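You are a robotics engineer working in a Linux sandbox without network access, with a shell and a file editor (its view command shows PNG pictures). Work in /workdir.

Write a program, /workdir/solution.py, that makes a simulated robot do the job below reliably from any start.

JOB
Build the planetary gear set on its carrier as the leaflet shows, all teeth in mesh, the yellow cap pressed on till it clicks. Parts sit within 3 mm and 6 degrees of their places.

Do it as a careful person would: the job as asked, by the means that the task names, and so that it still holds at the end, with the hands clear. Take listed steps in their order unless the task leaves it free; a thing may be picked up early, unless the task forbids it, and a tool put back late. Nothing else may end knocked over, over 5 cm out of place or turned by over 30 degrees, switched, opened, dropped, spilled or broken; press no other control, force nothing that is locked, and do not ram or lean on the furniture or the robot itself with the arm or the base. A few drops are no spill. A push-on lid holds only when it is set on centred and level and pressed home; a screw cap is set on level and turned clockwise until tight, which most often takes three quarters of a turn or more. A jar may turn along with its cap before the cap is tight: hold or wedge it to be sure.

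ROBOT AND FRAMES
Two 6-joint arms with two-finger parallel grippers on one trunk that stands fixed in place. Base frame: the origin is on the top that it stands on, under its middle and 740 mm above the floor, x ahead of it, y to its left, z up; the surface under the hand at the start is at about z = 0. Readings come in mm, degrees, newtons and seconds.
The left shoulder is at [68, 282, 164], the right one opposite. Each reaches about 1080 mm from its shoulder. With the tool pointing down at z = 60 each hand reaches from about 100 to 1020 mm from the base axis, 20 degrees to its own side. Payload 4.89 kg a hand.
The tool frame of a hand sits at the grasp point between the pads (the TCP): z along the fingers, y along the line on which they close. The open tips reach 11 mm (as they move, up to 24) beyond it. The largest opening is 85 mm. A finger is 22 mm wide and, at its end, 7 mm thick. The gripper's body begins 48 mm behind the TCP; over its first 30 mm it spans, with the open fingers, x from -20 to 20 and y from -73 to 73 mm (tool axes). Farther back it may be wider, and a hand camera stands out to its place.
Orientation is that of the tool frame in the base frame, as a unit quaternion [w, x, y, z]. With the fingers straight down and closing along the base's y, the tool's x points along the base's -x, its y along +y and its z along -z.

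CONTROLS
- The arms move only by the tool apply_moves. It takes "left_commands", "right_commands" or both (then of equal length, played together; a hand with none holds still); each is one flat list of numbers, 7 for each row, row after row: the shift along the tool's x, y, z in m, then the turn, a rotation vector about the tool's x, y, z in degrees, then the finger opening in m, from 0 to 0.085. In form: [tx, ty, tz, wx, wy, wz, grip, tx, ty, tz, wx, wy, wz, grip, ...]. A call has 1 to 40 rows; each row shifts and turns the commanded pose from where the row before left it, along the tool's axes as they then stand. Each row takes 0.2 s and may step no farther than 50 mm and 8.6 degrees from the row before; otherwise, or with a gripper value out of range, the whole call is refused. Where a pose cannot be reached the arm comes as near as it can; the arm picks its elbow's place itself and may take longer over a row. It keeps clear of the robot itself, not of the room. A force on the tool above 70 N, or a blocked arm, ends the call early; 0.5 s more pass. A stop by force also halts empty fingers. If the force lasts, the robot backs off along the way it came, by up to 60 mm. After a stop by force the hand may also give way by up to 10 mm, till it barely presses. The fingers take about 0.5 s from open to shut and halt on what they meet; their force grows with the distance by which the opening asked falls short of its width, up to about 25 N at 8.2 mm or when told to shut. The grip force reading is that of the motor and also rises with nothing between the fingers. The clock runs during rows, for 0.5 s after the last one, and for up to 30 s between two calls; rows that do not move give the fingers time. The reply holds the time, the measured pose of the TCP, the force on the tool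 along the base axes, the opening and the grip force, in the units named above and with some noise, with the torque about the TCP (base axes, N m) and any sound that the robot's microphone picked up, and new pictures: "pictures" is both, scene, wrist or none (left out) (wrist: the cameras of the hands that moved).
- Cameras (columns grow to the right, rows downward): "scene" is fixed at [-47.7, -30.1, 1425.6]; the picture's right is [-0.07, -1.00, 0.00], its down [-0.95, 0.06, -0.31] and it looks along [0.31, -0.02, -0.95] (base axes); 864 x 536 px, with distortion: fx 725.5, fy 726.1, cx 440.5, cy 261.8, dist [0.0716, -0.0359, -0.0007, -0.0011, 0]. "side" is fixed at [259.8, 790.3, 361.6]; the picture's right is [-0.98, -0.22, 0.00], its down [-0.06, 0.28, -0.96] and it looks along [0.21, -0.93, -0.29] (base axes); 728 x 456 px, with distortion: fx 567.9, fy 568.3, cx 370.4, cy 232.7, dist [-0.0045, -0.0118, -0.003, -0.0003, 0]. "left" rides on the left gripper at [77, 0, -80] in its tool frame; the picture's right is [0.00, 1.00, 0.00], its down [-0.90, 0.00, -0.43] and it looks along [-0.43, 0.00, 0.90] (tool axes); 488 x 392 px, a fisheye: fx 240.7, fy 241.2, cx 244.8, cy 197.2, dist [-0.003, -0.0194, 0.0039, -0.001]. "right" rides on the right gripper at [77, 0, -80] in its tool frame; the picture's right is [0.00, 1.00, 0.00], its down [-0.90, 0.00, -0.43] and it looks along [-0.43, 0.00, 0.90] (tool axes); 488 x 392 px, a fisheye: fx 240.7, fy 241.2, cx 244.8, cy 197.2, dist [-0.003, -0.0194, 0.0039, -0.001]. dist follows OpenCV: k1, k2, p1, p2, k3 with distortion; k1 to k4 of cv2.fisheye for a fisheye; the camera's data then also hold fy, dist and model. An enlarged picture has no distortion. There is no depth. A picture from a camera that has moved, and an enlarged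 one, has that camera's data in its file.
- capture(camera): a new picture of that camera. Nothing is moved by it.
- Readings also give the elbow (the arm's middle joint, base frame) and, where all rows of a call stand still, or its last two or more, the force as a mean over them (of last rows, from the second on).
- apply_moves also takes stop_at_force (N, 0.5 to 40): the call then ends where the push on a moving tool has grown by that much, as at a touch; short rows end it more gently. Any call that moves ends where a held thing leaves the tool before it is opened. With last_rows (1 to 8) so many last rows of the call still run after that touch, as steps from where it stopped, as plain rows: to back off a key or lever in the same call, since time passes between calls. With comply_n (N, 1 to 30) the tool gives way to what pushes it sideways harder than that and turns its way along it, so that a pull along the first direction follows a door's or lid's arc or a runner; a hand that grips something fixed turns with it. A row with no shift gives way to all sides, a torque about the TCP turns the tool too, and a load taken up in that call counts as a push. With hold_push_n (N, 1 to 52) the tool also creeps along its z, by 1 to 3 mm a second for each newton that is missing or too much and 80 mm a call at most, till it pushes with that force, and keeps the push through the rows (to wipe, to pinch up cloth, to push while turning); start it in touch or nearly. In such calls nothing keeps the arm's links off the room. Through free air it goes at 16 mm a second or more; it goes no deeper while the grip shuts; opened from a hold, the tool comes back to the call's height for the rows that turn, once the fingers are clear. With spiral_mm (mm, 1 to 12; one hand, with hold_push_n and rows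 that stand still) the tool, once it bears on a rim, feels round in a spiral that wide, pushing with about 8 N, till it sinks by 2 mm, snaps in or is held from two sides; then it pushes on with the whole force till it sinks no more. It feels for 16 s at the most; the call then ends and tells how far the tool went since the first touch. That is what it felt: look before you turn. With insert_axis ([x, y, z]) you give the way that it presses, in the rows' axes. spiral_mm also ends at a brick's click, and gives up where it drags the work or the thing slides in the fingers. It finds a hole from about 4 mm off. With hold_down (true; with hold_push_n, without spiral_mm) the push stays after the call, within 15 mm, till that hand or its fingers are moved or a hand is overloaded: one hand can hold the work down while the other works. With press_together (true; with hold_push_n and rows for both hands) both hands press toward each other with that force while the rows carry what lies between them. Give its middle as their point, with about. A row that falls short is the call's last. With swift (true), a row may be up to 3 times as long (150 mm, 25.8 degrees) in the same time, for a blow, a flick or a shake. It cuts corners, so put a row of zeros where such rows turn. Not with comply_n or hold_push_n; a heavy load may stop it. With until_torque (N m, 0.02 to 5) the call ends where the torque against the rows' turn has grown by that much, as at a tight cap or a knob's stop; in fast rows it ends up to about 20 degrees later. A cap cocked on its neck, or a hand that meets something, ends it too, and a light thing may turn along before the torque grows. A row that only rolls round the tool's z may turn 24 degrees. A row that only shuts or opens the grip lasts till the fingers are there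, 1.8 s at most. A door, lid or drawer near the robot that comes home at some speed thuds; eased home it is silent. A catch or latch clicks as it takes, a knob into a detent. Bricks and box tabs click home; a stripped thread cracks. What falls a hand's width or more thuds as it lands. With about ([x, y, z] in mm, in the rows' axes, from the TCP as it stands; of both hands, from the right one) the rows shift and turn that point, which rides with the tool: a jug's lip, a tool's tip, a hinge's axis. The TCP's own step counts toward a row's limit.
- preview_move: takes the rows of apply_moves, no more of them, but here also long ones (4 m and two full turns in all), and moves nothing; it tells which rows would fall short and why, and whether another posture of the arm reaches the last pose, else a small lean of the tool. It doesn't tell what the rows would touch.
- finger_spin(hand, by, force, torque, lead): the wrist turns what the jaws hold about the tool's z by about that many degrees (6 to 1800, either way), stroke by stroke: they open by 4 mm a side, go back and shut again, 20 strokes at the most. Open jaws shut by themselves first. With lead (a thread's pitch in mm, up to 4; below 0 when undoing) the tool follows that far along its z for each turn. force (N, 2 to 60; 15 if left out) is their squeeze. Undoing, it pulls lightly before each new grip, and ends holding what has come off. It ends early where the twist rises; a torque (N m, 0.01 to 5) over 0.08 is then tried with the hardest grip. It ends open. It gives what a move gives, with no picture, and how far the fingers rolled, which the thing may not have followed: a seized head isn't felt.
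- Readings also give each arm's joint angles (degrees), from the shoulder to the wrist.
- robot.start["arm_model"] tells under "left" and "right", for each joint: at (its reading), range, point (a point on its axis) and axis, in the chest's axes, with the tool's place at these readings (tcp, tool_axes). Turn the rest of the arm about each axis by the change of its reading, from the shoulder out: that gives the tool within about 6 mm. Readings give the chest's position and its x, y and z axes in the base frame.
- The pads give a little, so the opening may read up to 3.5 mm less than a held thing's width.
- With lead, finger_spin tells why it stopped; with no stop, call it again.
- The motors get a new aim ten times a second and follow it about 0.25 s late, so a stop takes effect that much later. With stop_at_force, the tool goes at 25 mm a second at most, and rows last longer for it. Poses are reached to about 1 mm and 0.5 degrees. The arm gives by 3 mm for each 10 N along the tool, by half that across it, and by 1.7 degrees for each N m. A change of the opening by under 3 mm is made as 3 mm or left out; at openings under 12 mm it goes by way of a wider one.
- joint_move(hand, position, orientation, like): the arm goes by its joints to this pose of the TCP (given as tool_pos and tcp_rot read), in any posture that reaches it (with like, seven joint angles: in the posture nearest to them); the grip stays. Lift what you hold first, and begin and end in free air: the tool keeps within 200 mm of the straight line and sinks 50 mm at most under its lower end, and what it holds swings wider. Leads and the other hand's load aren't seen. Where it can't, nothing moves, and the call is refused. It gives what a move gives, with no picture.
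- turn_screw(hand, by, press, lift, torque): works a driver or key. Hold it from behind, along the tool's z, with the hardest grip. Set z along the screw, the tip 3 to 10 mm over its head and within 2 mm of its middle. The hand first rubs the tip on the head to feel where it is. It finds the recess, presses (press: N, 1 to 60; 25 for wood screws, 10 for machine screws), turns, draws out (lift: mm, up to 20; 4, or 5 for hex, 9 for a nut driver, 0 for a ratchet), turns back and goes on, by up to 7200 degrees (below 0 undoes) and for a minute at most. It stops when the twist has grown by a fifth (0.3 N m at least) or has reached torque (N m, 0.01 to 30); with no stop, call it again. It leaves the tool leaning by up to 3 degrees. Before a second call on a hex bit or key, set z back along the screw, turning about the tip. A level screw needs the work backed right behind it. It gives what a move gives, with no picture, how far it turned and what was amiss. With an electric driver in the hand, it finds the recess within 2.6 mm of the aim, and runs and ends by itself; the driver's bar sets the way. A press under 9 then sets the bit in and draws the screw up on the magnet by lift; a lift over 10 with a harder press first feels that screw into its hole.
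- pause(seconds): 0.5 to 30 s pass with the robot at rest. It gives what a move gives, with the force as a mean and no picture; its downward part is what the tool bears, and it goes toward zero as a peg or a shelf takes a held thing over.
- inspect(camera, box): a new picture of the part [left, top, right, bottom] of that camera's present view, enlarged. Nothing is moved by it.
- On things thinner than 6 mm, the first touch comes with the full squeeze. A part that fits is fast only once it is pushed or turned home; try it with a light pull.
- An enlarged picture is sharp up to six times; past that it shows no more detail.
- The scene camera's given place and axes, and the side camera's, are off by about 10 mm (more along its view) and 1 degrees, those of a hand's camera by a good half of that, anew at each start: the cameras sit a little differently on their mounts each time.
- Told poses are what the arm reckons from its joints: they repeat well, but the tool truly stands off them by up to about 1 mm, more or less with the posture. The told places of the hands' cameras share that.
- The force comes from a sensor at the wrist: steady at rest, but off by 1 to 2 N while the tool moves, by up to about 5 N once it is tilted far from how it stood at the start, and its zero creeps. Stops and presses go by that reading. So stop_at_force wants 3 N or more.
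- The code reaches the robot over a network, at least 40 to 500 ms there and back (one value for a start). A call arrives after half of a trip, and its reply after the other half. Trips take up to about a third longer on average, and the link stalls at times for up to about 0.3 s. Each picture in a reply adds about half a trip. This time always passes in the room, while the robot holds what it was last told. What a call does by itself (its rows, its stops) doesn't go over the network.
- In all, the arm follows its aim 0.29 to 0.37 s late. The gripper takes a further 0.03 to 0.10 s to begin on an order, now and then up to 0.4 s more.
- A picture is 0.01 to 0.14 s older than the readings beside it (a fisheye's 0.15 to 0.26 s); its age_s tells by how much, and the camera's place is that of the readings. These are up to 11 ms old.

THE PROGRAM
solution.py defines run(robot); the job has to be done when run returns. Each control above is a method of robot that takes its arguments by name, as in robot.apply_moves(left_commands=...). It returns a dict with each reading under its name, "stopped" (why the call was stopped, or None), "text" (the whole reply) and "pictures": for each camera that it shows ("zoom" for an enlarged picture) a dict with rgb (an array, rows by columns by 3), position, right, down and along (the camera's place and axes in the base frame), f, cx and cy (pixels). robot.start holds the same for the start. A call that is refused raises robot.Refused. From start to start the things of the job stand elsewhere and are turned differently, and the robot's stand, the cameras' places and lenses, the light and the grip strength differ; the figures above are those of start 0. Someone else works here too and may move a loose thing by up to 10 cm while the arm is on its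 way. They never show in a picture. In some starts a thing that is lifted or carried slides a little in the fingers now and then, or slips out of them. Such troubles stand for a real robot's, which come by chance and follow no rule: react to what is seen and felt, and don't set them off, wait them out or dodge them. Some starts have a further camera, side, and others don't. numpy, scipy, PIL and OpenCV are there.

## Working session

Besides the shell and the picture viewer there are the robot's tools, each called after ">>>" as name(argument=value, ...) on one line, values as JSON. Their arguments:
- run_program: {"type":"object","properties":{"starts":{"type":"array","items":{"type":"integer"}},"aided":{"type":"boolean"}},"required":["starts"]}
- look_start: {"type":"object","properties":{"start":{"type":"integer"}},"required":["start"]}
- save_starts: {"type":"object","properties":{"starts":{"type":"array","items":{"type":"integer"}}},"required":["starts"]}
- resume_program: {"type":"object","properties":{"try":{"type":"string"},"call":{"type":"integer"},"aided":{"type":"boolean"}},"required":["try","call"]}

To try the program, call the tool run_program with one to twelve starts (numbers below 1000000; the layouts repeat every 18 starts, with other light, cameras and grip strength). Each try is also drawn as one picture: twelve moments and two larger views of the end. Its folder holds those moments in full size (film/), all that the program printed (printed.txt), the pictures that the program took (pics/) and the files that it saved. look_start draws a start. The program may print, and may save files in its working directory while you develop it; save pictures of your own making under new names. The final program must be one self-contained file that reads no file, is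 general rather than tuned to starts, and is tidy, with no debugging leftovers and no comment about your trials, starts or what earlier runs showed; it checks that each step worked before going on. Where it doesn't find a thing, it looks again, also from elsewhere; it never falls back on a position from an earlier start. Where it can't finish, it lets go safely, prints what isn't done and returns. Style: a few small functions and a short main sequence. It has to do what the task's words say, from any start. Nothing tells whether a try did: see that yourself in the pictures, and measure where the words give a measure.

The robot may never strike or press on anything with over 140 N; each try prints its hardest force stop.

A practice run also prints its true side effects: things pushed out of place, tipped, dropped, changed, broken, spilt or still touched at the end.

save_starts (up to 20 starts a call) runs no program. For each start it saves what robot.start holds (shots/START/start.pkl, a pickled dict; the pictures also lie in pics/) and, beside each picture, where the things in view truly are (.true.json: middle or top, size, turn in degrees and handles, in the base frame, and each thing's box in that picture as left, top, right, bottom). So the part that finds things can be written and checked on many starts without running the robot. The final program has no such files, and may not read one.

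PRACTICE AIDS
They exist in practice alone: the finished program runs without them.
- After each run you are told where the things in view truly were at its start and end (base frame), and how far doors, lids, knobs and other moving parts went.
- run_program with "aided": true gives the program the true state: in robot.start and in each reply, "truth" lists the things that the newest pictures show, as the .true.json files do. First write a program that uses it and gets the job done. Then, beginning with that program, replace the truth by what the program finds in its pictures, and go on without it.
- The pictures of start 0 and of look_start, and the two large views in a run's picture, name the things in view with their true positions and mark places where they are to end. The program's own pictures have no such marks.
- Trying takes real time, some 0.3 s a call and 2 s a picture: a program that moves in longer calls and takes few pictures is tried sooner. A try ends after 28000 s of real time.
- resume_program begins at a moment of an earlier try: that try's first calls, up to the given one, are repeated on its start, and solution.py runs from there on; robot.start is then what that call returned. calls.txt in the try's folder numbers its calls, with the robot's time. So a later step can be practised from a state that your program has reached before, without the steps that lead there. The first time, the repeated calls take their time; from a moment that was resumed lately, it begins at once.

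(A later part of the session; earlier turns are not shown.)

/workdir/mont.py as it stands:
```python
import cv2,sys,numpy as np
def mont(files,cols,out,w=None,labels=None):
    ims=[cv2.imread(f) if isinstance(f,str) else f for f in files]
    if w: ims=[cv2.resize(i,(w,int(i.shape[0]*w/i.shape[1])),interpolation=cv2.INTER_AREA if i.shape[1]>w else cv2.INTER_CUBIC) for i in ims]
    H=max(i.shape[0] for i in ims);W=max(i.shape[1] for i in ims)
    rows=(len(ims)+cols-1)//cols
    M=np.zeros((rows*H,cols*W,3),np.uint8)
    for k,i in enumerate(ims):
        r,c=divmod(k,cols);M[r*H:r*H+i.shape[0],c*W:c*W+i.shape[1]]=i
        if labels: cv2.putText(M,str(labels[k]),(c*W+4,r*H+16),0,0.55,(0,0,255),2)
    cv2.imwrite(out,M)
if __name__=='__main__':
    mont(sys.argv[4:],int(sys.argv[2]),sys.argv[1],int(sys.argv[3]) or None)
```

>>> run_program(starts=[19,5,13,6], aided=true)

```text
start 19: the program ran to its end; ended at 355 s after 246 calls; force stops 0; side effects: none; picture: runs/014_start19/film.png
truly, at the start (base frame, mm): planet pin middle [427.0, 396.0, 26.0], turned -90.0 degrees; flanged bush middle [531.0, 298.0, 12.0], turned -1.0 degrees; planet gear middle [311.0, -107.0, 11.0], turned 170.0 degrees; planet pin middle [427.0, 342.0, 26.0], turned -90.0 degrees; flanged bush middle [362.0, 363.0, 24.0], turned 80.0 degrees; planet gear middle [206.0, 53.0, 11.0], turned 136.0 degrees; planet pin middle [427.0, 288.0, 26.0], turned -90.0 degrees; flanged bush middle [213.0, 364.0, 12.0], turned 51.0 degrees; planet gear middle [294.0, 169.0, 11.0], turned 165.0 degrees; planet pin middle [427.0, 234.0, 26.0], turned -90.0 degrees; flanged bush middle [219.0, 180.0, 12.0], turned -131.0 degrees; planet gear middle [137.0, -72.0, 11.0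], turned 80.0 degrees; ring gear middle [382.0, -374.0, 11.0], turned 71.0 degrees; sun gear middle [175.0, 256.0, 36.0], turned 22.0 degrees; carrier plate middle [470.0, -140.0, 13.0], turned -90.0 degrees; ball bearing middle [272.0, 348.0, 17.0], turned 135.0 degrees
truly, at the end (base frame, mm): planet pin middle [427.0, 396.0, 26.0], turned -90.0 degrees; flanged bush middle [531.0, 298.0, 12.0], turned -1.0 degrees; planet gear middle [311.0, -107.0, 11.0], turned 170.0 degrees; planet pin middle [427.0, 342.0, 26.0], turned -90.0 degrees; flanged bush middle [362.0, 363.0, 24.0], turned 80.0 degrees; planet gear middle [206.0, 53.0, 11.0], turned 136.0 degrees; planet pin middle [427.0, 288.0, 26.0], turned -90.0 degrees; flanged bush middle [213.0, 364.0, 12.0], turned 51.0 degrees; planet gear middle [294.0, 169.0, 11.0], turned 165.0 degrees; planet pin middle [425.0, 50.0, 46.0], turned -104.0 degrees; flanged bush middle [219.0, 180.0, 12.0], turned -131.0 degrees; planet gear middle [137.0, -72.0, 11.0], turned 80.0 degrees; ring gear middle [382.0, -374.0, 11.0], turned 71.0 degrees; sun gear middle [175.0, 256.0, 36.0], turned 22.0 degrees; carrier plate middle [470.0, -140.0, 13.0], turned -90.0 degrees; ball bearing middle [272.0, 348.0, 17.0], turned 135.0 degrees
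Not done: could not fit the pin

start 5: the program ran to its end; ended at 781 s after 550 calls; force stops 0; side effects: none; picture: runs/014_start5/film.png
truly, at the start (base frame, mm): planet pin middle [427.0, 346.0, 26.0], turned -90.0 degrees; flanged bush middle [484.0, 145.0, 12.0], turned -61.0 degrees; planet gear middle [351.0, -136.0, 11.0], turned -58.0 degrees; planet pin middle [427.0, 292.0, 26.0], turned -90.0 degrees; flanged bush middle [286.0, 66.0, 12.0], turned -24.0 degrees; planet gear middle [252.0, -3.0, 11.0], turned -105.0 degrees; planet pin middle [427.0, 238.0, 26.0], turned -90.0 degrees; flanged bush middle [166.0, 159.0, 12.0], turned 69.0 degrees; planet gear middle [512.0, 37.0, 11.0], turned 170.0 degrees; planet pin middle [427.0, 184.0, 26.0], turned -90.0 degrees; flanged bush middle [251.0, -101.0, 12.0], turned 64.0 degrees; planet gear middle [173.0, 66.0, 11.0], turned 96.0 degrees; ring gear middle [202.0, -242.0, 9.0], turned -113.0 degrees; sun gear middle [239.0, 308.0, 36.0], turned 99.0 degrees; carrier plate middle [470.0, -190.0, 13.0], turned -90.0 degrees; ball bearing middle [329.0, 278.0, 17.0], turned 19.0 degrees
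truly, at the end (base frame, mm): planet pin middle [385.0, -40.0, 46.0], turned -132.0 degrees; flanged bush middle [346.0, 0.0, 46.0], turned -80.0 degrees; planet gear middle [346.0, 0.0, 48.0], turned -58.0 degrees; planet pin middle [346.0, 0.0, 46.0], turned -124.0 degrees; flanged bush middle [426.0, 0.0, 46.0], turned -43.0 degrees; planet gear middle [426.0, 0.0, 48.0], turned -126.0 degrees; planet pin middle [386.0, 40.0, 46.0], turned -123.0 degrees; flanged bush middle [386.0, -40.0, 46.0], turned 85.0 degrees; planet gear middle [386.0, 40.0, 48.0], turned 166.0 degrees; planet pin middle [425.0, 0.0, 46.0], turned -103.0 degrees; flanged bush middle [386.0, 40.0, 46.0], turned 65.0 degrees; planet gear middle [386.0, -40.0, 48.0], turned 122.0 degrees; ring gear middle [386.0, 0.0, 39.0], turned -98.0 degrees; sun gear middle [385.0, 0.0, 60.0], turned 93.0 degrees; carrier plate middle [386.0, 1.0, 62.0], turned -90.0 degrees; ball bearing middle [386.0, 0.0, 70.0], turned 4.0 degrees
The gear set is built.

start 13: the program ran to its end; ended at 110 s after 45 calls; force stops 0; side effects: none; picture: runs/014_start13/film.png
truly, at the start (base frame, mm): planet pin middle [427.0, 346.0, 26.0], turned -90.0 degrees; flanged bush middle [250.0, 216.0, 12.0], turned -17.0 degrees; planet gear middle [258.0, -8.0, 11.0], turned 149.0 degrees; planet pin middle [427.0, 292.0, 26.0], turned -90.0 degrees; flanged bush middle [497.0, 128.0, 12.0], turned 49.0 degrees; planet gear middle [150.0, 55.0, 11.0], turned 120.0 degrees; planet pin middle [427.0, 238.0, 26.0], turned -90.0 degrees; flanged bush middle [493.0, 287.0, 12.0], turned 18.0 degrees; planet gear middle [517.0, -93.0, 11.0], turned -7.0 degrees; planet pin middle [427.0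, 184.0, 26.0], turned -90.0 degrees; flanged bush middle [292.0, 96.0, 12.0], turned 46.0 degrees; planet gear middle [154.0, -106.0, 11.0], turned -121.0 degrees; ring gear middle [409.0, -434.0, 11.0], turned -54.0 degrees; sun gear middle [262.0, 439.0, 36.0], turned -28.0 degrees; carrier plate middle [470.0, -190.0, 13.0], turned -90.0 degrees; ball bearing middle [224.0, 94.0, 5.0], turned 32.0 degrees
truly, at the end (base frame, mm): planet pin middle [427.0, 346.0, 26.0], turned -90.0 degrees; flanged bush middle [250.0, 216.0, 12.0], turned -17.0 degrees; planet gear middle [258.0, -8.0, 11.0], turned 149.0 degrees; planet pin middle [427.0, 292.0, 26.0], turned -90.0 degrees; flanged bush middle [497.0, 128.0, 12.0], turned 49.0 degrees; planet gear middle [150.0, 55.0, 11.0], turned 120.0 degrees; planet pin middle [427.0, 238.0, 26.0], turned -90.0 degrees; flanged bush middle [493.0, 287.0, 12.0], turned 18.0 degrees; planet gear middle [517.0, -93.0, 11.0], turned -7.0 degrees; planet pin middle [427.0, 184.0, 26.0], turned -90.0 degrees; flanged bush middle [292.0, 96.0, 12.0], turned 46.0 degrees; planet gear middle [154.0, -106.0, 11.0], turned -121.0 degrees; ring gear middle [409.0, -434.0, 11.0], turned -54.0 degrees; sun gear middle [262.0, 439.0, 36.0], turned -28.0 degrees; carrier plate middle [470.0, -190.0, 13.0], turned -90.0 degrees; ball bearing middle [224.0, 94.0, 5.0], turned 32.0 degrees
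Not done: the left camera does not show the carrier well

start 6: the program ran to its end; ended at 694 s after 460 calls; force stops 0; side effects: none; picture: runs/014_start6/film.png
truly, at the start (base frame, mm): planet pin middle [427.0, 346.0, 26.0], turned -90.0 degrees; flanged bush middle [315.0, 119.0, 12.0], turned 63.0 degrees; planet gear middle [249.0, -236.0, 11.0], turned 29.0 degrees; planet pin middle [427.0, 292.0, 26.0], turned -90.0 degrees; flanged bush middle [500.0, 386.0, 12.0], turned -168.0 degrees; planet gear middle [255.0, -10.0, 11.0], turned 25.0 degrees; planet pin middle [427.0, 238.0, 26.0], turned -90.0 degrees; flanged bush middle [362.0, 436.0, 12.0], turned 149.0 degrees; planet gear middle [279.0, -139.0, 11.0], turned -21.0 degrees; planet pin middle [427.0, 184.0, 26.0], turned -90.0 degrees; flanged bush middle [556.0, 35.0, 12.0], turned -74.0 degrees; planet gear middle [554.0, -27.0, 11.0], turned 142.0 degrees; ring gear middle [387.0, -385.0, 11.0], turned -4.0 degrees; sun gear middle [209.0, 308.0, 36.0], turned 67.0 degrees; carrier plate middle [476.0, -190.0, 13.0], turned -99.0 degrees; ball bearing middle [583.0, 285.0, 5.0], turned 53.0 degrees
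truly, at the end (base frame, mm): planet pin middle [385.0, -40.0, 46.0], turned -133.0 degrees; flanged bush middle [426.0, 0.0, 46.0], turned 62.0 degrees; planet gear middle [386.0, -41.0, 48.0], turned 33.0 degrees; planet pin middle [345.0, 0.0, 46.0], turned -136.0 degrees; flanged bush middle [345.0, 0.0, 46.0], turned 147.0 degrees; planet gear middle [426.0, 0.0, 48.0], turned 11.0 degrees; planet pin middle [385.0, 40.0, 46.0], turned -122.0 degrees; flanged bush middle [385.0, -40.0, 46.0], turned 86.0 degrees; planet gear middle [346.0, 0.0, 48.0], turned -13.0 degrees; planet pin middle [425.0, 0.0, 46.0], turned -105.0 degrees; flanged bush middle [385.0, 40.0, 46.0], turned -74.0 degrees; planet gear middle [385.0, 40.0, 48.0], turned 145.0 degrees; ring gear middle [386.0, 0.0, 39.0], turned 30.0 degrees; sun gear middle [385.0, 0.0, 60.0], turned 69.0 degrees; carrier plate middle [386.0, 0.0, 62.0], turned -90.0 degrees; ball bearing middle [385.0, 0.0, 70.0], turned 22.0 degrees
The gear set is built.
```

```bash
cd /workdir && n=$(grep -n 'STEP 14' runs/014_start5/log.txt | cut -d: -f1); sed -n "$n,\$p" runs/014_start5/log.txt | grep -v shot | cut -c1-210 | sed 's/  */ /g' | tail -n +12; grep -h 'STEP' runs/014_start5/log.txt | tail -3
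```

```text
 r t671 [387.1 0.6 135.4] miss [ 0.4 0.13 -0.12 0.3 -0.13 -0.12] F [-0.3 0.4 -2. ] M [-0.08, -0.07, -0.01] open 59.7 34.0 
held 0.59 moved [-0.6 -0.42 0.3 ] turned [0.33 0.46 0.3 ]
 r t673 [386.4 0.4 109.7] miss [ 0.03 -0.09 -0.82 0.3 -0.13 -0.12] F [ 0.1 0.5 -0.9] M [-0.08, -0.03, -0.01] open 59.7 33.6 
 r t677 [386.3 0.3 79.6] miss [-0.4 -0.17 3.08 -0.11 -0.04 -0.12] F [-0.5 0.9 -1.5] M [-0.11, -0.02, -0.01] open 59.1 33.2 stopped in row 13 (right hand): the force on the tool changed by as much as was
 height 1.1 [-0.38 -0.21]
 r t678 [386.3 0.3 79.6] miss [ 0. 0. 0. -0. -0. 0.] F [0. 0.5 0.7] M [-0.08, -0.05, -0.01] open 68.0 0.0 
 r t680 [386.2 0.5 94.8] miss [-0.02 0.17 0.2 -0. 0. 0. ] F [ 0. 1.1 -0.8] M [-0.16, -0.02, -0.02] open 68.0 0.1 
 r t681 [386.4 0.5 144.7] miss [0.44 0.06 0.1 0. 0. 0. ] F [-0.3 0.6 0. ] M [-0.1, -0.08, -0.03] open 68.0 0.1 
 r t683 [387.3 0.7 169.2] miss [-0.22 -0.23 -0.1 -0.26 0.02 0.17] F [-0.4 0.5 0.1] M [-0.08, -0.1, -0.01] open 84.8 0.1 
 r t685 [441.9 53.9 168.9] miss [ 0.99 0.3 -0.4 0.19 -0.17 0.06] F [-0.4 -0.2 0.2] M [0.02, -0.09, 0.0] open 84.8 0.1 
SEAT carrier plate 0.75 [0.95 0.63 0.25] tilt 0.1 yaw -0.3
STEP 15 call 489 time 685.1 cpu 69
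PLAN bearing [330.81 279.78 12. ] tilt 0.0 yaw 0.0 | left [330.81 279.78 38.2 ] tilt 0.0 yaw -30.0 
 r t691 [ 460.5 -419.8 339.7] miss [ 0.5 0.3 -0.3 0.11 0.11 0.34] F [-0.3 1. -0.3] M [-0.17, -0.05, 0.0] open 84.8 0.0 
 l t695 [384.1 249.3 123.7] miss [ 0.28 -0.1 0.25 -0.06 -0.22 0.09] F [-0.2 0.5 -0.1] M [-0.06, -0.05, 0.0] open 85.3 0.0 
seen 0.93 [330.29 278.62 12.02] tilt 0.2 yaw -0.0
 l t697 [330.3 278.4 102.8] miss [ 0.01 -0.22 -0.42 0.08 -0.14 -0.13] F [-0.3 0.4 -0.5] M [-0.06, -0.05, -0.03] open 85.3 0.1 
seen 0.88 [330.26 278.53 11.86] tilt 0.3 yaw -0.0
 l t699 [330.9 278.5 56.6] miss [ 0.64 -0.03 0.04 -0.08 0.14 0.14] F [-0.8 0. 0. ] M [-0.01, -0.12, -0.02] open 43.2 0.0 
 l t701 [330.3 279.1 38.1] miss [ 0.04 0.57 0.04 -0.08 0.14 0.14] F [-0.6 0.6 -0.3] M [-0.08, -0.11, 0.0] open 43.2 0.0 
 l t702 [330.3 279. 38.2] miss [ 0.04 0.47 0.14 -0.08 0.14 0.14] F [-0.6 0.7 0.1] M [-0.1, -0.14, 0.0] open 34.8 33.7 
 l t704 [330.1 278.9 58.1] miss [-0.2 -0.1 -0.1 -0. 0. -0. ] F [-0.7 0. -1.4] M [0.0, -0.11, -0.05] open 34.8 33.4 
 l t708 [386. -0.1 142. ] miss [-0.5 -0.53 -0.36 0.19 -0.1 0. ] F [-0.4 0.8 -0.8] M [-0.12, -0.05, -0.01] open 34.8 33.4 
held 0.57 moved [-0.09 0.54 0.43] turned [0.87 0.01 0.01]
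 l t710 [386.3 1.2 117.1] miss [-0.05 0.46 -0.26 0.24 0.01 0. ] F [-0.6 1.1 -0.5] M [-0.16, -0.12, -0.02] open 34.8 33.5 
 l t713 [386.1 0.8 91.1] miss [-0.4 0.37 1.74 0.19 -0.1 0. ] F [-0.9 -0.4 0.1] M [-0.09, -0.15, -0.02] open 34.8 33.4 stopped in row 11 (left hand): the force on the tool changed by as much as was 
 height -0.3 [-0.46 0.35]
 l t714 [386.1 0.8 91.1] miss [ 0. 0. 0. 0. -0. 0.] F [-1.3 0.1 -0.1] M [-0.04, -0.2, -0.01] open 42.9 0.2 
 l t716 [386.4 0.6 106.3] miss [ 0.28 -0.16 0.2 0. -0. 0. ] F [ 0. 0.8 -0.6] M [-0.13, -0.01, 0.0] open 42.9 0.0 
 l t717 [386.2 1.1 156.3] miss [ 0.03 0.47 0.2 -0. -0. 0. ] F [ 0.4 0. -0.9] M [-0.02, 0.04, -0.03] open 42.9 0.0 
 l t719 [387.4 -0. 169.8] miss [-0.15 0.44 0. 0.15 0.06 -0.01] F [-0.5 0.2 -0.4] M [-0.04, -0.1, -0.01] open 85.3 0.0 
 l t721 [439.6 -54.7 170. ] miss [ 0.03 -0.23 0.2 -0.21 0.09 -0.07] F [-1. 1. -0.6] M [-0.16, -0.14, -0.01] open 85.3 0.1 
SEAT bearing 0.77 [0.47 0.18 0.34] tilt 0.7 yaw 0.0
STEP 16 call 513 time 721.1 cpu 69
PLAN cap [381.69 339.86 12. ] tilt 0.0 yaw 0.0 | left [381.69 339.86 38.98] tilt 0.0 yaw -30.0 
 l t726 [435. 309. 120.8] miss [ 0.3 -0.49 -0.34 -0.11 0.03 -0.13] F [ 0.3 0.9 -0.3] M [-0.13, 0.02, 0.01] open 85.3 0.0 
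seen 0.87 [380.58 340.88 11.64] tilt 0.2 yaw 0.0
 l t728 [380.5 340.4 103.8] miss [-0.08 -0.48 0.17 0.22 -0.05 0.09] F [-0.4 0. -0.1] M [0.0, -0.08, 0.0] open 85.3 0.0 
seen 0.72 [380.43 340.55 11.7 ] tilt 1.0 yaw 0.0
 l t730 [380.6 340.4 103.7] miss [ 0.17 -0.15 0.01 0.22 -0.04 -0.15] F [-0.5 -0.3 0. ] M [0.03, -0.08, -0.03] open 28.1 0.0 
 l t732 [380. 340.3 64.6] miss [-0.43 -0.25 -0.09 -0.45 0.09 -0.15] F [-0.2 0. -0.5] M [-0.01, -0.04, -0.01] open 28.1 0.1 
 l t734 [380.7 340.3 38.5] miss [ 0.27 -0.25 -0.19 0.04 0.22 0.32] F [-0.5 -0.5 -0.3] M [0.06, -0.07, -0.01] open 28.1 0.0 
 l t736 [380.7 340.3 38.5] miss [ 0.27 -0.25 -0.19 0.04 0.22 0.32] F [-0.7 -0.1 0. ] M [0.0, -0.11, -0.02] open 20.0 34.0 
 l t737 [380.9 340.2 58.8] miss [ 0.2 -0.1 0.3 0. 0. -0. ] F [-0.5 0.3 -1.6] M [-0.04, -0.08, -0.04] open 20.0 33.9 
 l t741 [387.8 0.1 142.3] miss [ 0.94 0.15 -0.61 0.16 -0.07 0.22] F [-0.3 0.8 -0.6] M [-0.13, -0.04, 0.0] open 20.0 33.7 
held 0.24 moved [-0.08 0.37 0.75] turned [0.88 0.35 0. ]
 l t744 [387.1 -0.4 120. ] miss [ 0.39 -0.66 2.09 -0.1 -0.07 0.17] F [-1.3 -0.2 5.4] M [-0.2, 0.02, -0.03] open 20.0 33.6 
 l t746 [386.8 -1. 109.1] miss [-0.06 -0.95 3.19 0. -0.12 0.22] F [-1.1 -0.2 -2. ] M [-0.24, -0.09, -0.02] open 20.0 33.5 stopped in row 6 (left hand): the force on the tool changed by as much as was a
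 height 1.2 [ 0.47 -0.82]
 l t747 [386.7 -0.9 110.3] miss [-0.1 0.1 1.2 0. 0. -0. ] F [-0.8 0.3 -0.3] M [-0.06, -0.12, -0.02] open 27.5 0.1 
 l t748 [386.5 -0.9 125.8] miss [-0.31 0.14 1.7 0. -0. 0. ] F [-0.4 0.7 -1.1] M [-0.11, -0.09, -0.04] open 28.1 0.1 
 l t750 [386.8 -0.9 175.4] miss [-0.06 0.27 1.3 -0. -0. 0. ] F [-0.3 0.1 -0.7] M [-0.01, -0.06, -0.04] open 27.5 0.0 
 l t752 [387.7 -0.5 171.1] miss [ 0.22 0.03 1.3 0.15 0.05 -0.07] F [ 0. 0.2 -0.9] M [-0.04, 0.0, -0.04] open 85.3 0.0 
 l t755 [433.9 -58.7 170.5] miss [ 0.04 0.77 0.7 -0.1 0.05 -0.16] F [-0.4 0.2 -1.1] M [-0.06, -0.06, 0.0] open 85.3 0.0 
SEAT cap 0.68 [0.18 0.97 1.34] tilt 1.4 yaw 0.0
STEP 17 call 537 time 754.6 cpu 70
 l t758 [387. 0.7 138.7] miss [-0.07 -0.16 0.26 -0.1 0.05 0.18] F [-0.5 0. -0.6] M [0.0, -0.06, -0.03] open 0.0 27.0 
 l t760 [387.2 0.8 124.2] miss [ 0.13 -0.06 25.76 -0.1 0.05 0.08] F [-0.4 0.9 0.1] M [-0.14, -0.05, 0.0] open 0.0 24.3 stopped in row 10 (left hand): the force on the tool changed by as much as was ask
PRESS 4 100.2 
 l t762 [387.3 0.7 124.2] miss [ 0.23 -0.16 25.76 -0.1 0.05 0.08] F [-0.4 0.5 0.7] M [-0.04, 0.02, -0.01] open 0.0 24.5 stopped in row 4 (left hand): the force on the tool changed by as much as was ask
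PRESS 10 100.2 
 l t764 [387.7 0.5 124.3] miss [ 0.63 -0.36 25.86 -0.1 0.05 0.08] F [-1. 1.1 1.4] M [-0.07, 0.0, -0.01] open 0.0 23.9 stopped in row 6 (left hand): the force on the tool changed by as much as was aske
PRESS 20 100.3 
 l t766 [387.7 0.6 124.2] miss [ 0.63 -0.26 25.76 -0.1 0.05 0.23] F [-0.8 0.7 1.7] M [-0.05, 0.02, -0.01] open 0.0 24.4 stopped in row 8 (left hand): the force on the tool changed by as much as was ask
PRESS 30 100.2 
 l t769 [387.9 0.3 124.4] miss [ 0.83 -0.56 25.96 0.11 -0.31 -0.18] F [-1.4 1.3 2.7] M [-0.07, -0.03, -0.02] open 0.0 24.7 stopped in row 10 (left hand): the force on the tool changed by as much as was a
PRESS 40 100.4 
 l t770 [386.2 1. 153. ] miss [-0.87 0.14 -0.44 -0. 0.26 -0.18] F [-0.7 1. -0.9] M [-0.15, -0.09, -0.02] open 0.0 25.7 
 l t772 [386.7 -0.2 169.3] miss [-0.77 0.34 -0.5 -0.16 0.2 -0.1 ] F [-0.1 -0.6 -0.6] M [0.05, -0.02, -0.03] open 85.3 0.1 
 l t774 [433.2 -59.9 169.3] miss [-0.29 -0.14 -0.5 0.31 -0.15 -0.05] F [-0.8 0.6 -0.4] M [-0.11, -0.12, -0.03] open 85.3 0.0 
SEAT cap 0.74 [0.49 0.32 2.19] tilt 0.5 yaw -0.0
 l t779 [459.8 420.1 339.3] miss [-0.2 0.2 -0.7 -0. 0. 0.11] F [ 0. -0.7 -0.7] M [0.09, -0.03, -0.05] open 85.3 0.1 
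 r t781 [ 460.6 -419.6 339.7] miss [ 0.6 0.5 -0.3 0.11 0.11 0.34] F [-0.2 0.7 0.1] M [-0.1, -0.03, 0.0] open 84.8 0.1 
STEP 15 call 489 time 685.1 cpu 69
STEP 16 call 513 time 721.1 cpu 69
STEP 17 call 537 time 754.6 cpu 70
```

```bash
cd /workdir && grep -v '^   [lr] t\|shot' runs/014_start13/log.txt | cut -c1-150; grep -v '^   [lr] t\|shot\|^cal\|^adopt' runs/014_start19/log.txt | cut -c1-150 | head -40
```

```text
fixture carrier 0.60 [389.31   5.69   0.  ] tilt 0.0 yaw 0.0
fixture board 0.60 [372.55 271.6   -0.  ] tilt 0.0 yaw 0.0
fixture leaflet 0.70 [613.44  67.93   0.  ] tilt 0.0 yaw -1.2
cal 0.69 [386.31  -0.3    7.87] tilt 0.4 yaw 0.6
cal 0.67 [387.37  -2.54   7.62] tilt 0.5 yaw 0.5
cal 0.66 [384.83   0.26   7.93] tilt 0.2 yaw 0.6
cal 0.72 [387.87   1.69   7.25] tilt 0.5 yaw 0.4
cal 0.41 [387.87  -0.14   7.39] tilt 0.5 yaw 0.5
cal 0.47 [385.87  -1.3    7.73] tilt 0.3 yaw 0.6
mount [ 1.97 -2.78  6.71] [ 0.33 -0.5   0.34] [385.51  -1.13   0.36] tilt 0.0 yaw 0.0
cal 0.58 [392.3    6.79  -3.29] tilt 0.9 yaw 0.1
cal 0.40 [394.22  -5.63  -3.13] tilt 0.8 yaw -0.0
cal 0.30 [393.88   0.1   -6.33] tilt 0.7 yaw 0.3
cal 0.60 [391.23   7.99  -2.56] tilt 0.6 yaw -0.1
cal 0.36 [385.95  10.13  -0.94] tilt 0.9 yaw -0.1
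cal 0.37 [379.92   8.13  -4.03] tilt 0.8 yaw 0.2
fixture carrier 0.29 [383.45  51.79  -0.  ] tilt 0.0 yaw 0.0
fixture board 0.64 [375.62 324.34   0.  ] tilt 0.0 yaw 0.0
fixture leaflet 0.71 [601.47  61.41  -0.  ] tilt 0.0 yaw -2.5
mount [-3.94  2.38 -1.07] [ 0.49 -0.15  0.85] [386.36  50.19  -0.73] tilt 0.0 yaw -0.2
mount [-7.54 -4.54 -8.63] [ 0.31  0.14 -0.42] [385.49  49.4    0.48] tilt 0.0 yaw 0.1
fixture board [365.76 313.79   0.07] tilt 0.2 yaw 0.2
fixture leaflet [594.58  62.25  -0.  ] tilt 0.0 yaw -1.3
STEP 0 call 43 time 101.5 cpu 41
PLAN pin [428.03 232.98   2.64] tilt 0.2 yaw 0.2 | left [428.18 232.84  49.64] tilt 0.2 yaw -31.4 
seen 0.72 [427.86 233.35   2.63] tilt 0.1 yaw 0.2
seen 0.68 [427.86 233.27   2.7 ] tilt 0.0 yaw 0.2
held 0.49 moved [-0.06  0.05  0.1 ] turned [ 0.01  0.3  -0.  ]
  height -1.1 [ 0.73 -0.22]
SEAT pin 0.37 [-0.8  -0.77  1.56] tilt 0.3 yaw 0.0
LOST the pin is not where it was [426.01  49.14  45.4 ]
PLAN pin [385.17  87.92  34.  ] tilt 0.0 yaw 0.0 | left [385.17  87.92  81.  ] tilt 0.0 yaw -50.0 
seen 0.63 [381.71  91.78  34.  ] tilt 0.1 yaw -0.0
seen 0.06 [370.91 101.81  35.03] tilt 2.4 yaw 0.0
study pin 0.60 [390.4   84.46 -13.23] tilt 9.5 yaw 103.2
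LOST the pin is not where it was [381.71  91.78  57.  ]
PLAN pin [324.   113.56   0.  ] tilt 0.0 yaw 0.0 | left [324.   113.56  47.  ] tilt 0.0 yaw -50.0 
seen 0.49 [319.22 115.53   0.06] tilt 0.4 yaw 0.0
study pin 0.56 [322.93 103.53 -38.07] tilt 11.4 yaw 102.7
LOST the pin is not where it was [324.   113.56  23.  ]
PLAN pin [427.87 117.21  -0.  ] tilt 0.0 yaw 0.0 | left [427.87 117.21  59.5 ] tilt 0.0 yaw -40.0 
seen 0.41 [440.66 115.45   0.08] tilt 0.4 yaw 0.0
study pin 0.67 [457.83 107.8  -33.78] tilt 13.5 yaw 154.2
LOST the pin is not where it was [427.87 117.21  23.  ]
PLAN pin [424.08  53.01  34.  ] tilt 0.0 yaw 0.0 | left [424.08  53.01  81.  ] tilt 0.0 yaw -50.0 
seen 0.58 [424.79  49.81  33.95] tilt 0.4 yaw 0.0
seen 0.36 [424.63  50.27  33.66] tilt 1.2 yaw 0.0
study pin 0.65 [425.5   48.21  22.8 ] tilt 1.3 yaw 0.0
PLAN pin [425.5   48.21  22.8 ] tilt 1.3 yaw 0.0 | left [425.67  49.29  69.79] tilt 1.3 yaw -48.8 
seen 0.56 [425.56  48.33  22.71] tilt 1.3 yaw -0.0
seen 0.57 [426.01  49.42  22.99] tilt 0.3 yaw -0.0
held 0.57 moved [ 0.32  0.27 -0.11] turned [ 0.31 -0.63  0.03]
  height -0.4 [ 0.38 -0.12]
SEAT pin 0.37 [-0.93 -0.47  2.98] tilt 0.8 yaw 0.0
LOST the pin is not where it was [425.86  49.37  46.09]
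PLAN pin [438.13 107.48   7.  ] tilt 0.0 yaw 0.0 | left [438.13 107.48  61.5 ] tilt 0.0 yaw -40.0 
```

```bash
cd /workdir && grep -n -i 'click\|sound\|heard' runs/01*/log.txt runs/014*/calls.txt runs/014*/printed.txt | cut -c1-420 | head; echo; n=$(grep -n 'STEP 16' runs/014_start6/log.txt | cut -d: -f1); sed -n "$n,\$p" runs/014_start6/log.txt | grep -v shot | sed 's/  */ /g;s/the force on the tool changed by as much as was asked//' | cut -c1-330 | tail -n +11; ls runs/014_start5/film; ls runs/014_start5 | grep -v pkl | tail -24 | tr '\n' ' '
```

```text
runs/014_start5/log.txt:680:   l t746 [386.8  -1.  109.1] miss [-0.06 -0.95  3.19  0.   -0.12  0.22] F [-1.1 -0.2 -2. ] M [-0.24, -0.09, -0.02] open 20.0 33.5 stopped in row 6 (left hand): the force on the tool changed by as much as was asked; the commanded pose now lies on the row's line, as far along as the tool got ['heard: snap']
runs/014_start6/log.txt:580:   l t660 [386.   -0.1 109.1] miss [-0.24 -0.15  4.11 -0.23  0.08  0.1 ] F [-0.2 -0.1 -1.2] M [-0.06, -0.09, -0.01] open 19.5 34.8 stopped in row 6 (left hand): the force on the tool changed by as much as was asked; the commanded pose now lies on the row's line, as far along as the tool got ['heard: snap']

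 l t653 [232.9 78.9 46.6] miss [ 0.1 -0.2 0.6 0. -0. -0. ] F [ 0.4 -0.3 0. ] M [0.04, 0.03, -0.01] open 19.5 34.6 
 l t656 [385.9 -0.3 142.1] miss [-0.34 -0.35 0.11 -0.23 0.08 0.1 ] F [ 0.2 -0.1 0.5] M [-0.02, 0.02, -0.01] open 19.5 35.0 
held 0.17 moved [ 0.15 0.06 12.36] turned [ 0.22 -8.25 0.25]
 l t658 [386.2 0.3 117.2] miss [-0.05 0.06 0.21 -0.23 0.08 0.1 ] F [ 0.7 -0.5 0.4] M [0.03, 0.08, -0.01] open 19.5 34.7 
 l t660 [386. -0.1 109.1] miss [-0.24 -0.15 4.11 -0.23 0.08 0.1 ] F [-0.2 -0.1 -1.2] M [-0.06, -0.09, -0.01] open 19.5 34.8 stopped in row 6 (left hand): ; the commanded pose now lies on the row's line, as far along as the tool got ['heard: snap']
held 0.39 moved [-0.29 -0.18 10.76] turned [-0.47 20.61 0.85]
 height -8.1 [-1.52 2.22]
 l t662 [386.3 -0.2 110. ] miss [ 0.3 -0.1 0.9 -0. 0. -0. ] F [-0.1 -0.4 0.6] M [0.04, -0.03, -0.01] open 28.0 0.1 
 l t663 [385.9 0.1 124.7] miss [-0.07 0.19 0.6 0. 0. -0. ] F [ 0.4 -0.7 0.3] M [0.08, 0.04, -0.03] open 28.0 0.1 
 l t664 [385.9 0.1 175.1] miss [ 0.02 0.14 1. 0. -0. -0. ] F [ 0.3 -0.6 0.4] M [0.07, 0.01, -0.03] open 28.0 0.0 
 l t666 [388.2 -1. 170.7] miss [ 0.39 -0.39 0.81 -0.05 -0.1 -0.05] F [0.2 0.2 0.4] M [-0.05, 0.02, 0.01] open 85.1 0.1 
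 l t669 [434.8 -58.2 169.8] miss [-0.23 0.69 -0.09 -0.05 -0.1 0.06] F [-0.3 0.7 0.6] M [-0.13, -0.06, -0.02] open 85.1 0.0 
SEAT cap 0.62 [-0.01 0.35 0.36] tilt 0.4 yaw -0.0
STEP 17 call 447 time 668.8 cpu 57
 l t672 [386.9 0.2 136.8] miss [ 0.42 -0.19 0.45 0.31 -0.15 0. ] F [ 0.2 -0.2 0.9] M [0.02, 0.01, 0.01] open 0.0 28.7 
 l t674 [386.8 0.1 123.7] miss [ 0.32 -0.29 27.35 0.21 -0.1 0. ] F [-0.2 -0.1 0.9] M [0.02, -0.03, -0.01] open 0.0 25.2 stopped in row 10 (left hand): ; the commanded pose now lies on the row's line, as far along as the tool got 
PRESS 4 99.7 
 l t676 [386.9 0.1 123.7] miss [ 0.42 -0.29 27.35 0.36 -0.05 0. ] F [-0.8 -0.2 0.9] M [0.06, -0.05, -0.01] open 0.0 24.7 stopped in row 4 (left hand): ; the commanded pose now lies on the row's line, as far along as the tool got 
PRESS 10 99.7 
 l t677 [387.3 -0.1 123.8] miss [ 0.82 -0.49 27.45 -0.1 0.05 0. ] F [-0.8 0.1 2.5] M [0.08, -0.01, 0.0] open 0.0 24.7 stopped in row 6 (left hand): ; the commanded pose now lies on the row's line, as far along as the tool got 
PRESS 20 99.8 
 l t680 [387. 0.1 123.7] miss [ 0.52 -0.29 27.35 -0.25 -0.26 0. ] F [-0.9 0.8 3. ] M [-0.01, -0.01, 0.01] open 0.0 25.1 stopped in row 9 (left hand): ; the commanded pose now lies on the row's line, as far along as the tool got 
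PRESS 30 99.7 
 l t682 [387.1 -0.1 123.6] miss [ 0.62 -0.49 27.25 0.05 0.1 0. ] F [-0.7 0.6 2.8] M [-0.02, -0.02, -0.01] open 0.0 25.3 stopped in row 11 (left hand): ; the commanded pose now lies on the row's line, as far along as the tool got 
PRESS 40 99.6 
 l t684 [386.1 0.7 150.6] miss [-0.38 0.31 -0.75 0.05 0.1 0. ] F [ 0. -0.6 0.2] M [0.07, -0.01, 0.0] open 0.0 28.1 
 l t685 [387.7 0. 169.2] miss [-0.1 0.64 -0.69 -0.05 -0.1 0.04] F [ 0. 0.1 -0.1] M [-0.03, -0.02, -0.02] open 85.1 0.2 
 l t687 [432.9 -59.7 169.4] miss [-0.85 0.22 -0.49 -0.05 -0.1 0.11] F [0.5 0. 0.8] M [-0.02, 0.07, -0.01] open 85.1 0.0 
SEAT cap 0.70 [ 0.7 -0.59 1.3 ] tilt 2.5 yaw 0.0
 l t693 [461.1 419.2 340.1] miss [ 1.2 -0.8 0.1 0.23 0.23 -0.23] F [ 0. -0.9 0.5] M [0.12, -0.04, 0.01] open 85.1 0.1 
 r t694 [ 459.5 -420. 340.4] miss [-0.4 0. 0.4 -0. 0. 0.34] F [-0.3 -0.1 -0.7] M [0.02, -0.04, 0.01] open 84.8 0.2 
00_0s.png
01_26s.png
02_66s.png
03_129s.png
04_162s.png
05_208s.png
06_260s.png
07_324s.png
08_401s.png
09_533s.png
10_658s.png
11_781s.png
p101_seat.jpg p102_seat.jpg p103_seat.jpg pics printed.txt solution.py state_00.txt state_01.txt state_02.txt state_03.txt state_04.txt state_05.txt state_06.txt state_07.txt state_08.txt state_09.txt state_10.txt state_11.txt state_12.txt state_13.txt state_14.txt state_15.txt state_16.txt state_17.txt 
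```

View /workdir/runs/014_start5/film.png

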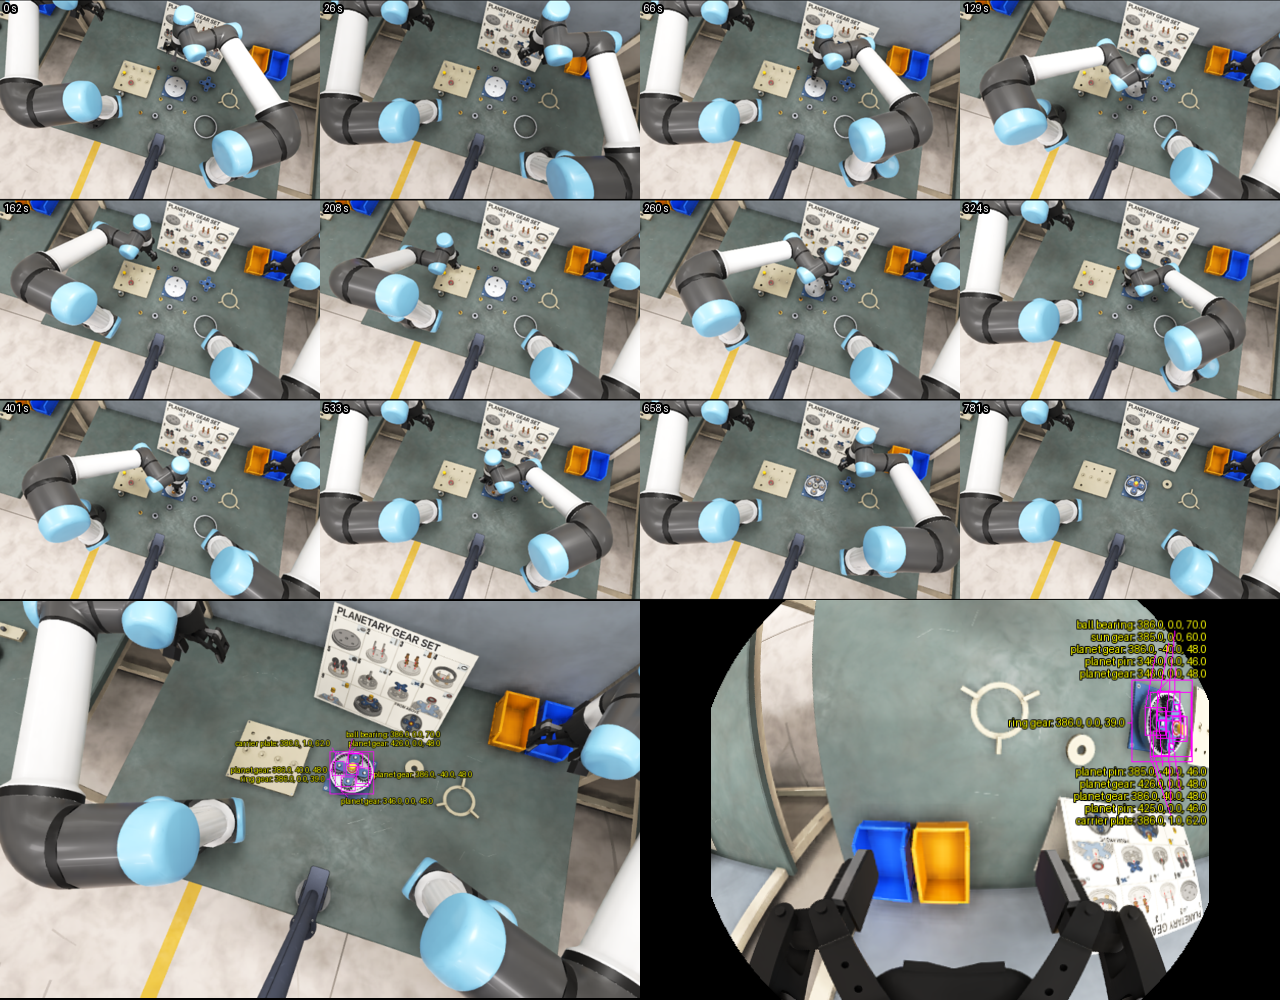

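```bash
cd /workdir && ls runs/014_start19 | grep jpg | sed -n 9,30p | tr '\n' ' '; grep -h 'SEAT' runs/014_start[56]/log.txt runs/013*/log.txt | awk '{k=$2; if ($3=="gear"||$3=="plate") v=$4; else v=$3; a[k]=a[k]" "v} END{for(k in a) print k, a[k]}'; grep -h '^held' runs/014_start[56]/log.txt | awk '{printf "%s ", $2}'; python3 mont.py v/a.png 3 520 runs/014_start19/p011*.jpg runs/014_start19/p012*.jpg runs/014_start19/p013*.jpg $(ls runs/014_start6/*held.jpg | tail -2) $(ls runs/014_start5/*held.jpg | tail -1)
```

```text
p009_pin.jpg p010_pin.jpg p011_held.jpg p012_seat.jpg p013_seat.jpg p014_search.jpg p015_pin.jpg p016_pin.jpg p017_study.jpg p018_study.jpg p019_search.jpg p020_pin.jpg p021_study.jpg p022_study.jpg p023_search.jpg p024_pin.jpg p025_study.jpg p026_study.jpg p027_search.jpg p028_pin.jpg p029_pin.jpg p030_study.jpg cap  0.68 0.74 0.62 0.70
ring  0.77 0.78 0.72 0.79 0.75
bush  0.69 0.75 0.74 0.67 0.74 0.77 0.77 0.77 0.78 0.81 0.82 0.78 0.69 0.76 0.70 0.72
bearing  0.77 0.79
carrier  0.75 0.72
pin  0.62 0.65 0.66 0.42 0.67 0.61 0.48 0.43 0.56 0.52 0.67 0.52 0.47 0.57 0.56 0.52
sun  0.68 0.57 0.62
planet  0.59 0.61 0.61 0.55 0.60 0.64 0.64 0.63 0.60 0.51 0.56 0.55 0.59
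0.38 0.39 0.53 0.39 0.38 0.48 0.70 0.54 0.47 0.53 0.42 0.52 0.50 0.54 0.51 0.45 0.58 0.59 0.57 0.24 0.59 0.68 0.66 0.61 0.85 0.82 0.86 0.86 0.40 0.54 0.53 0.51 0.55 0.63 0.62 0.86 0.17 0.39 
```

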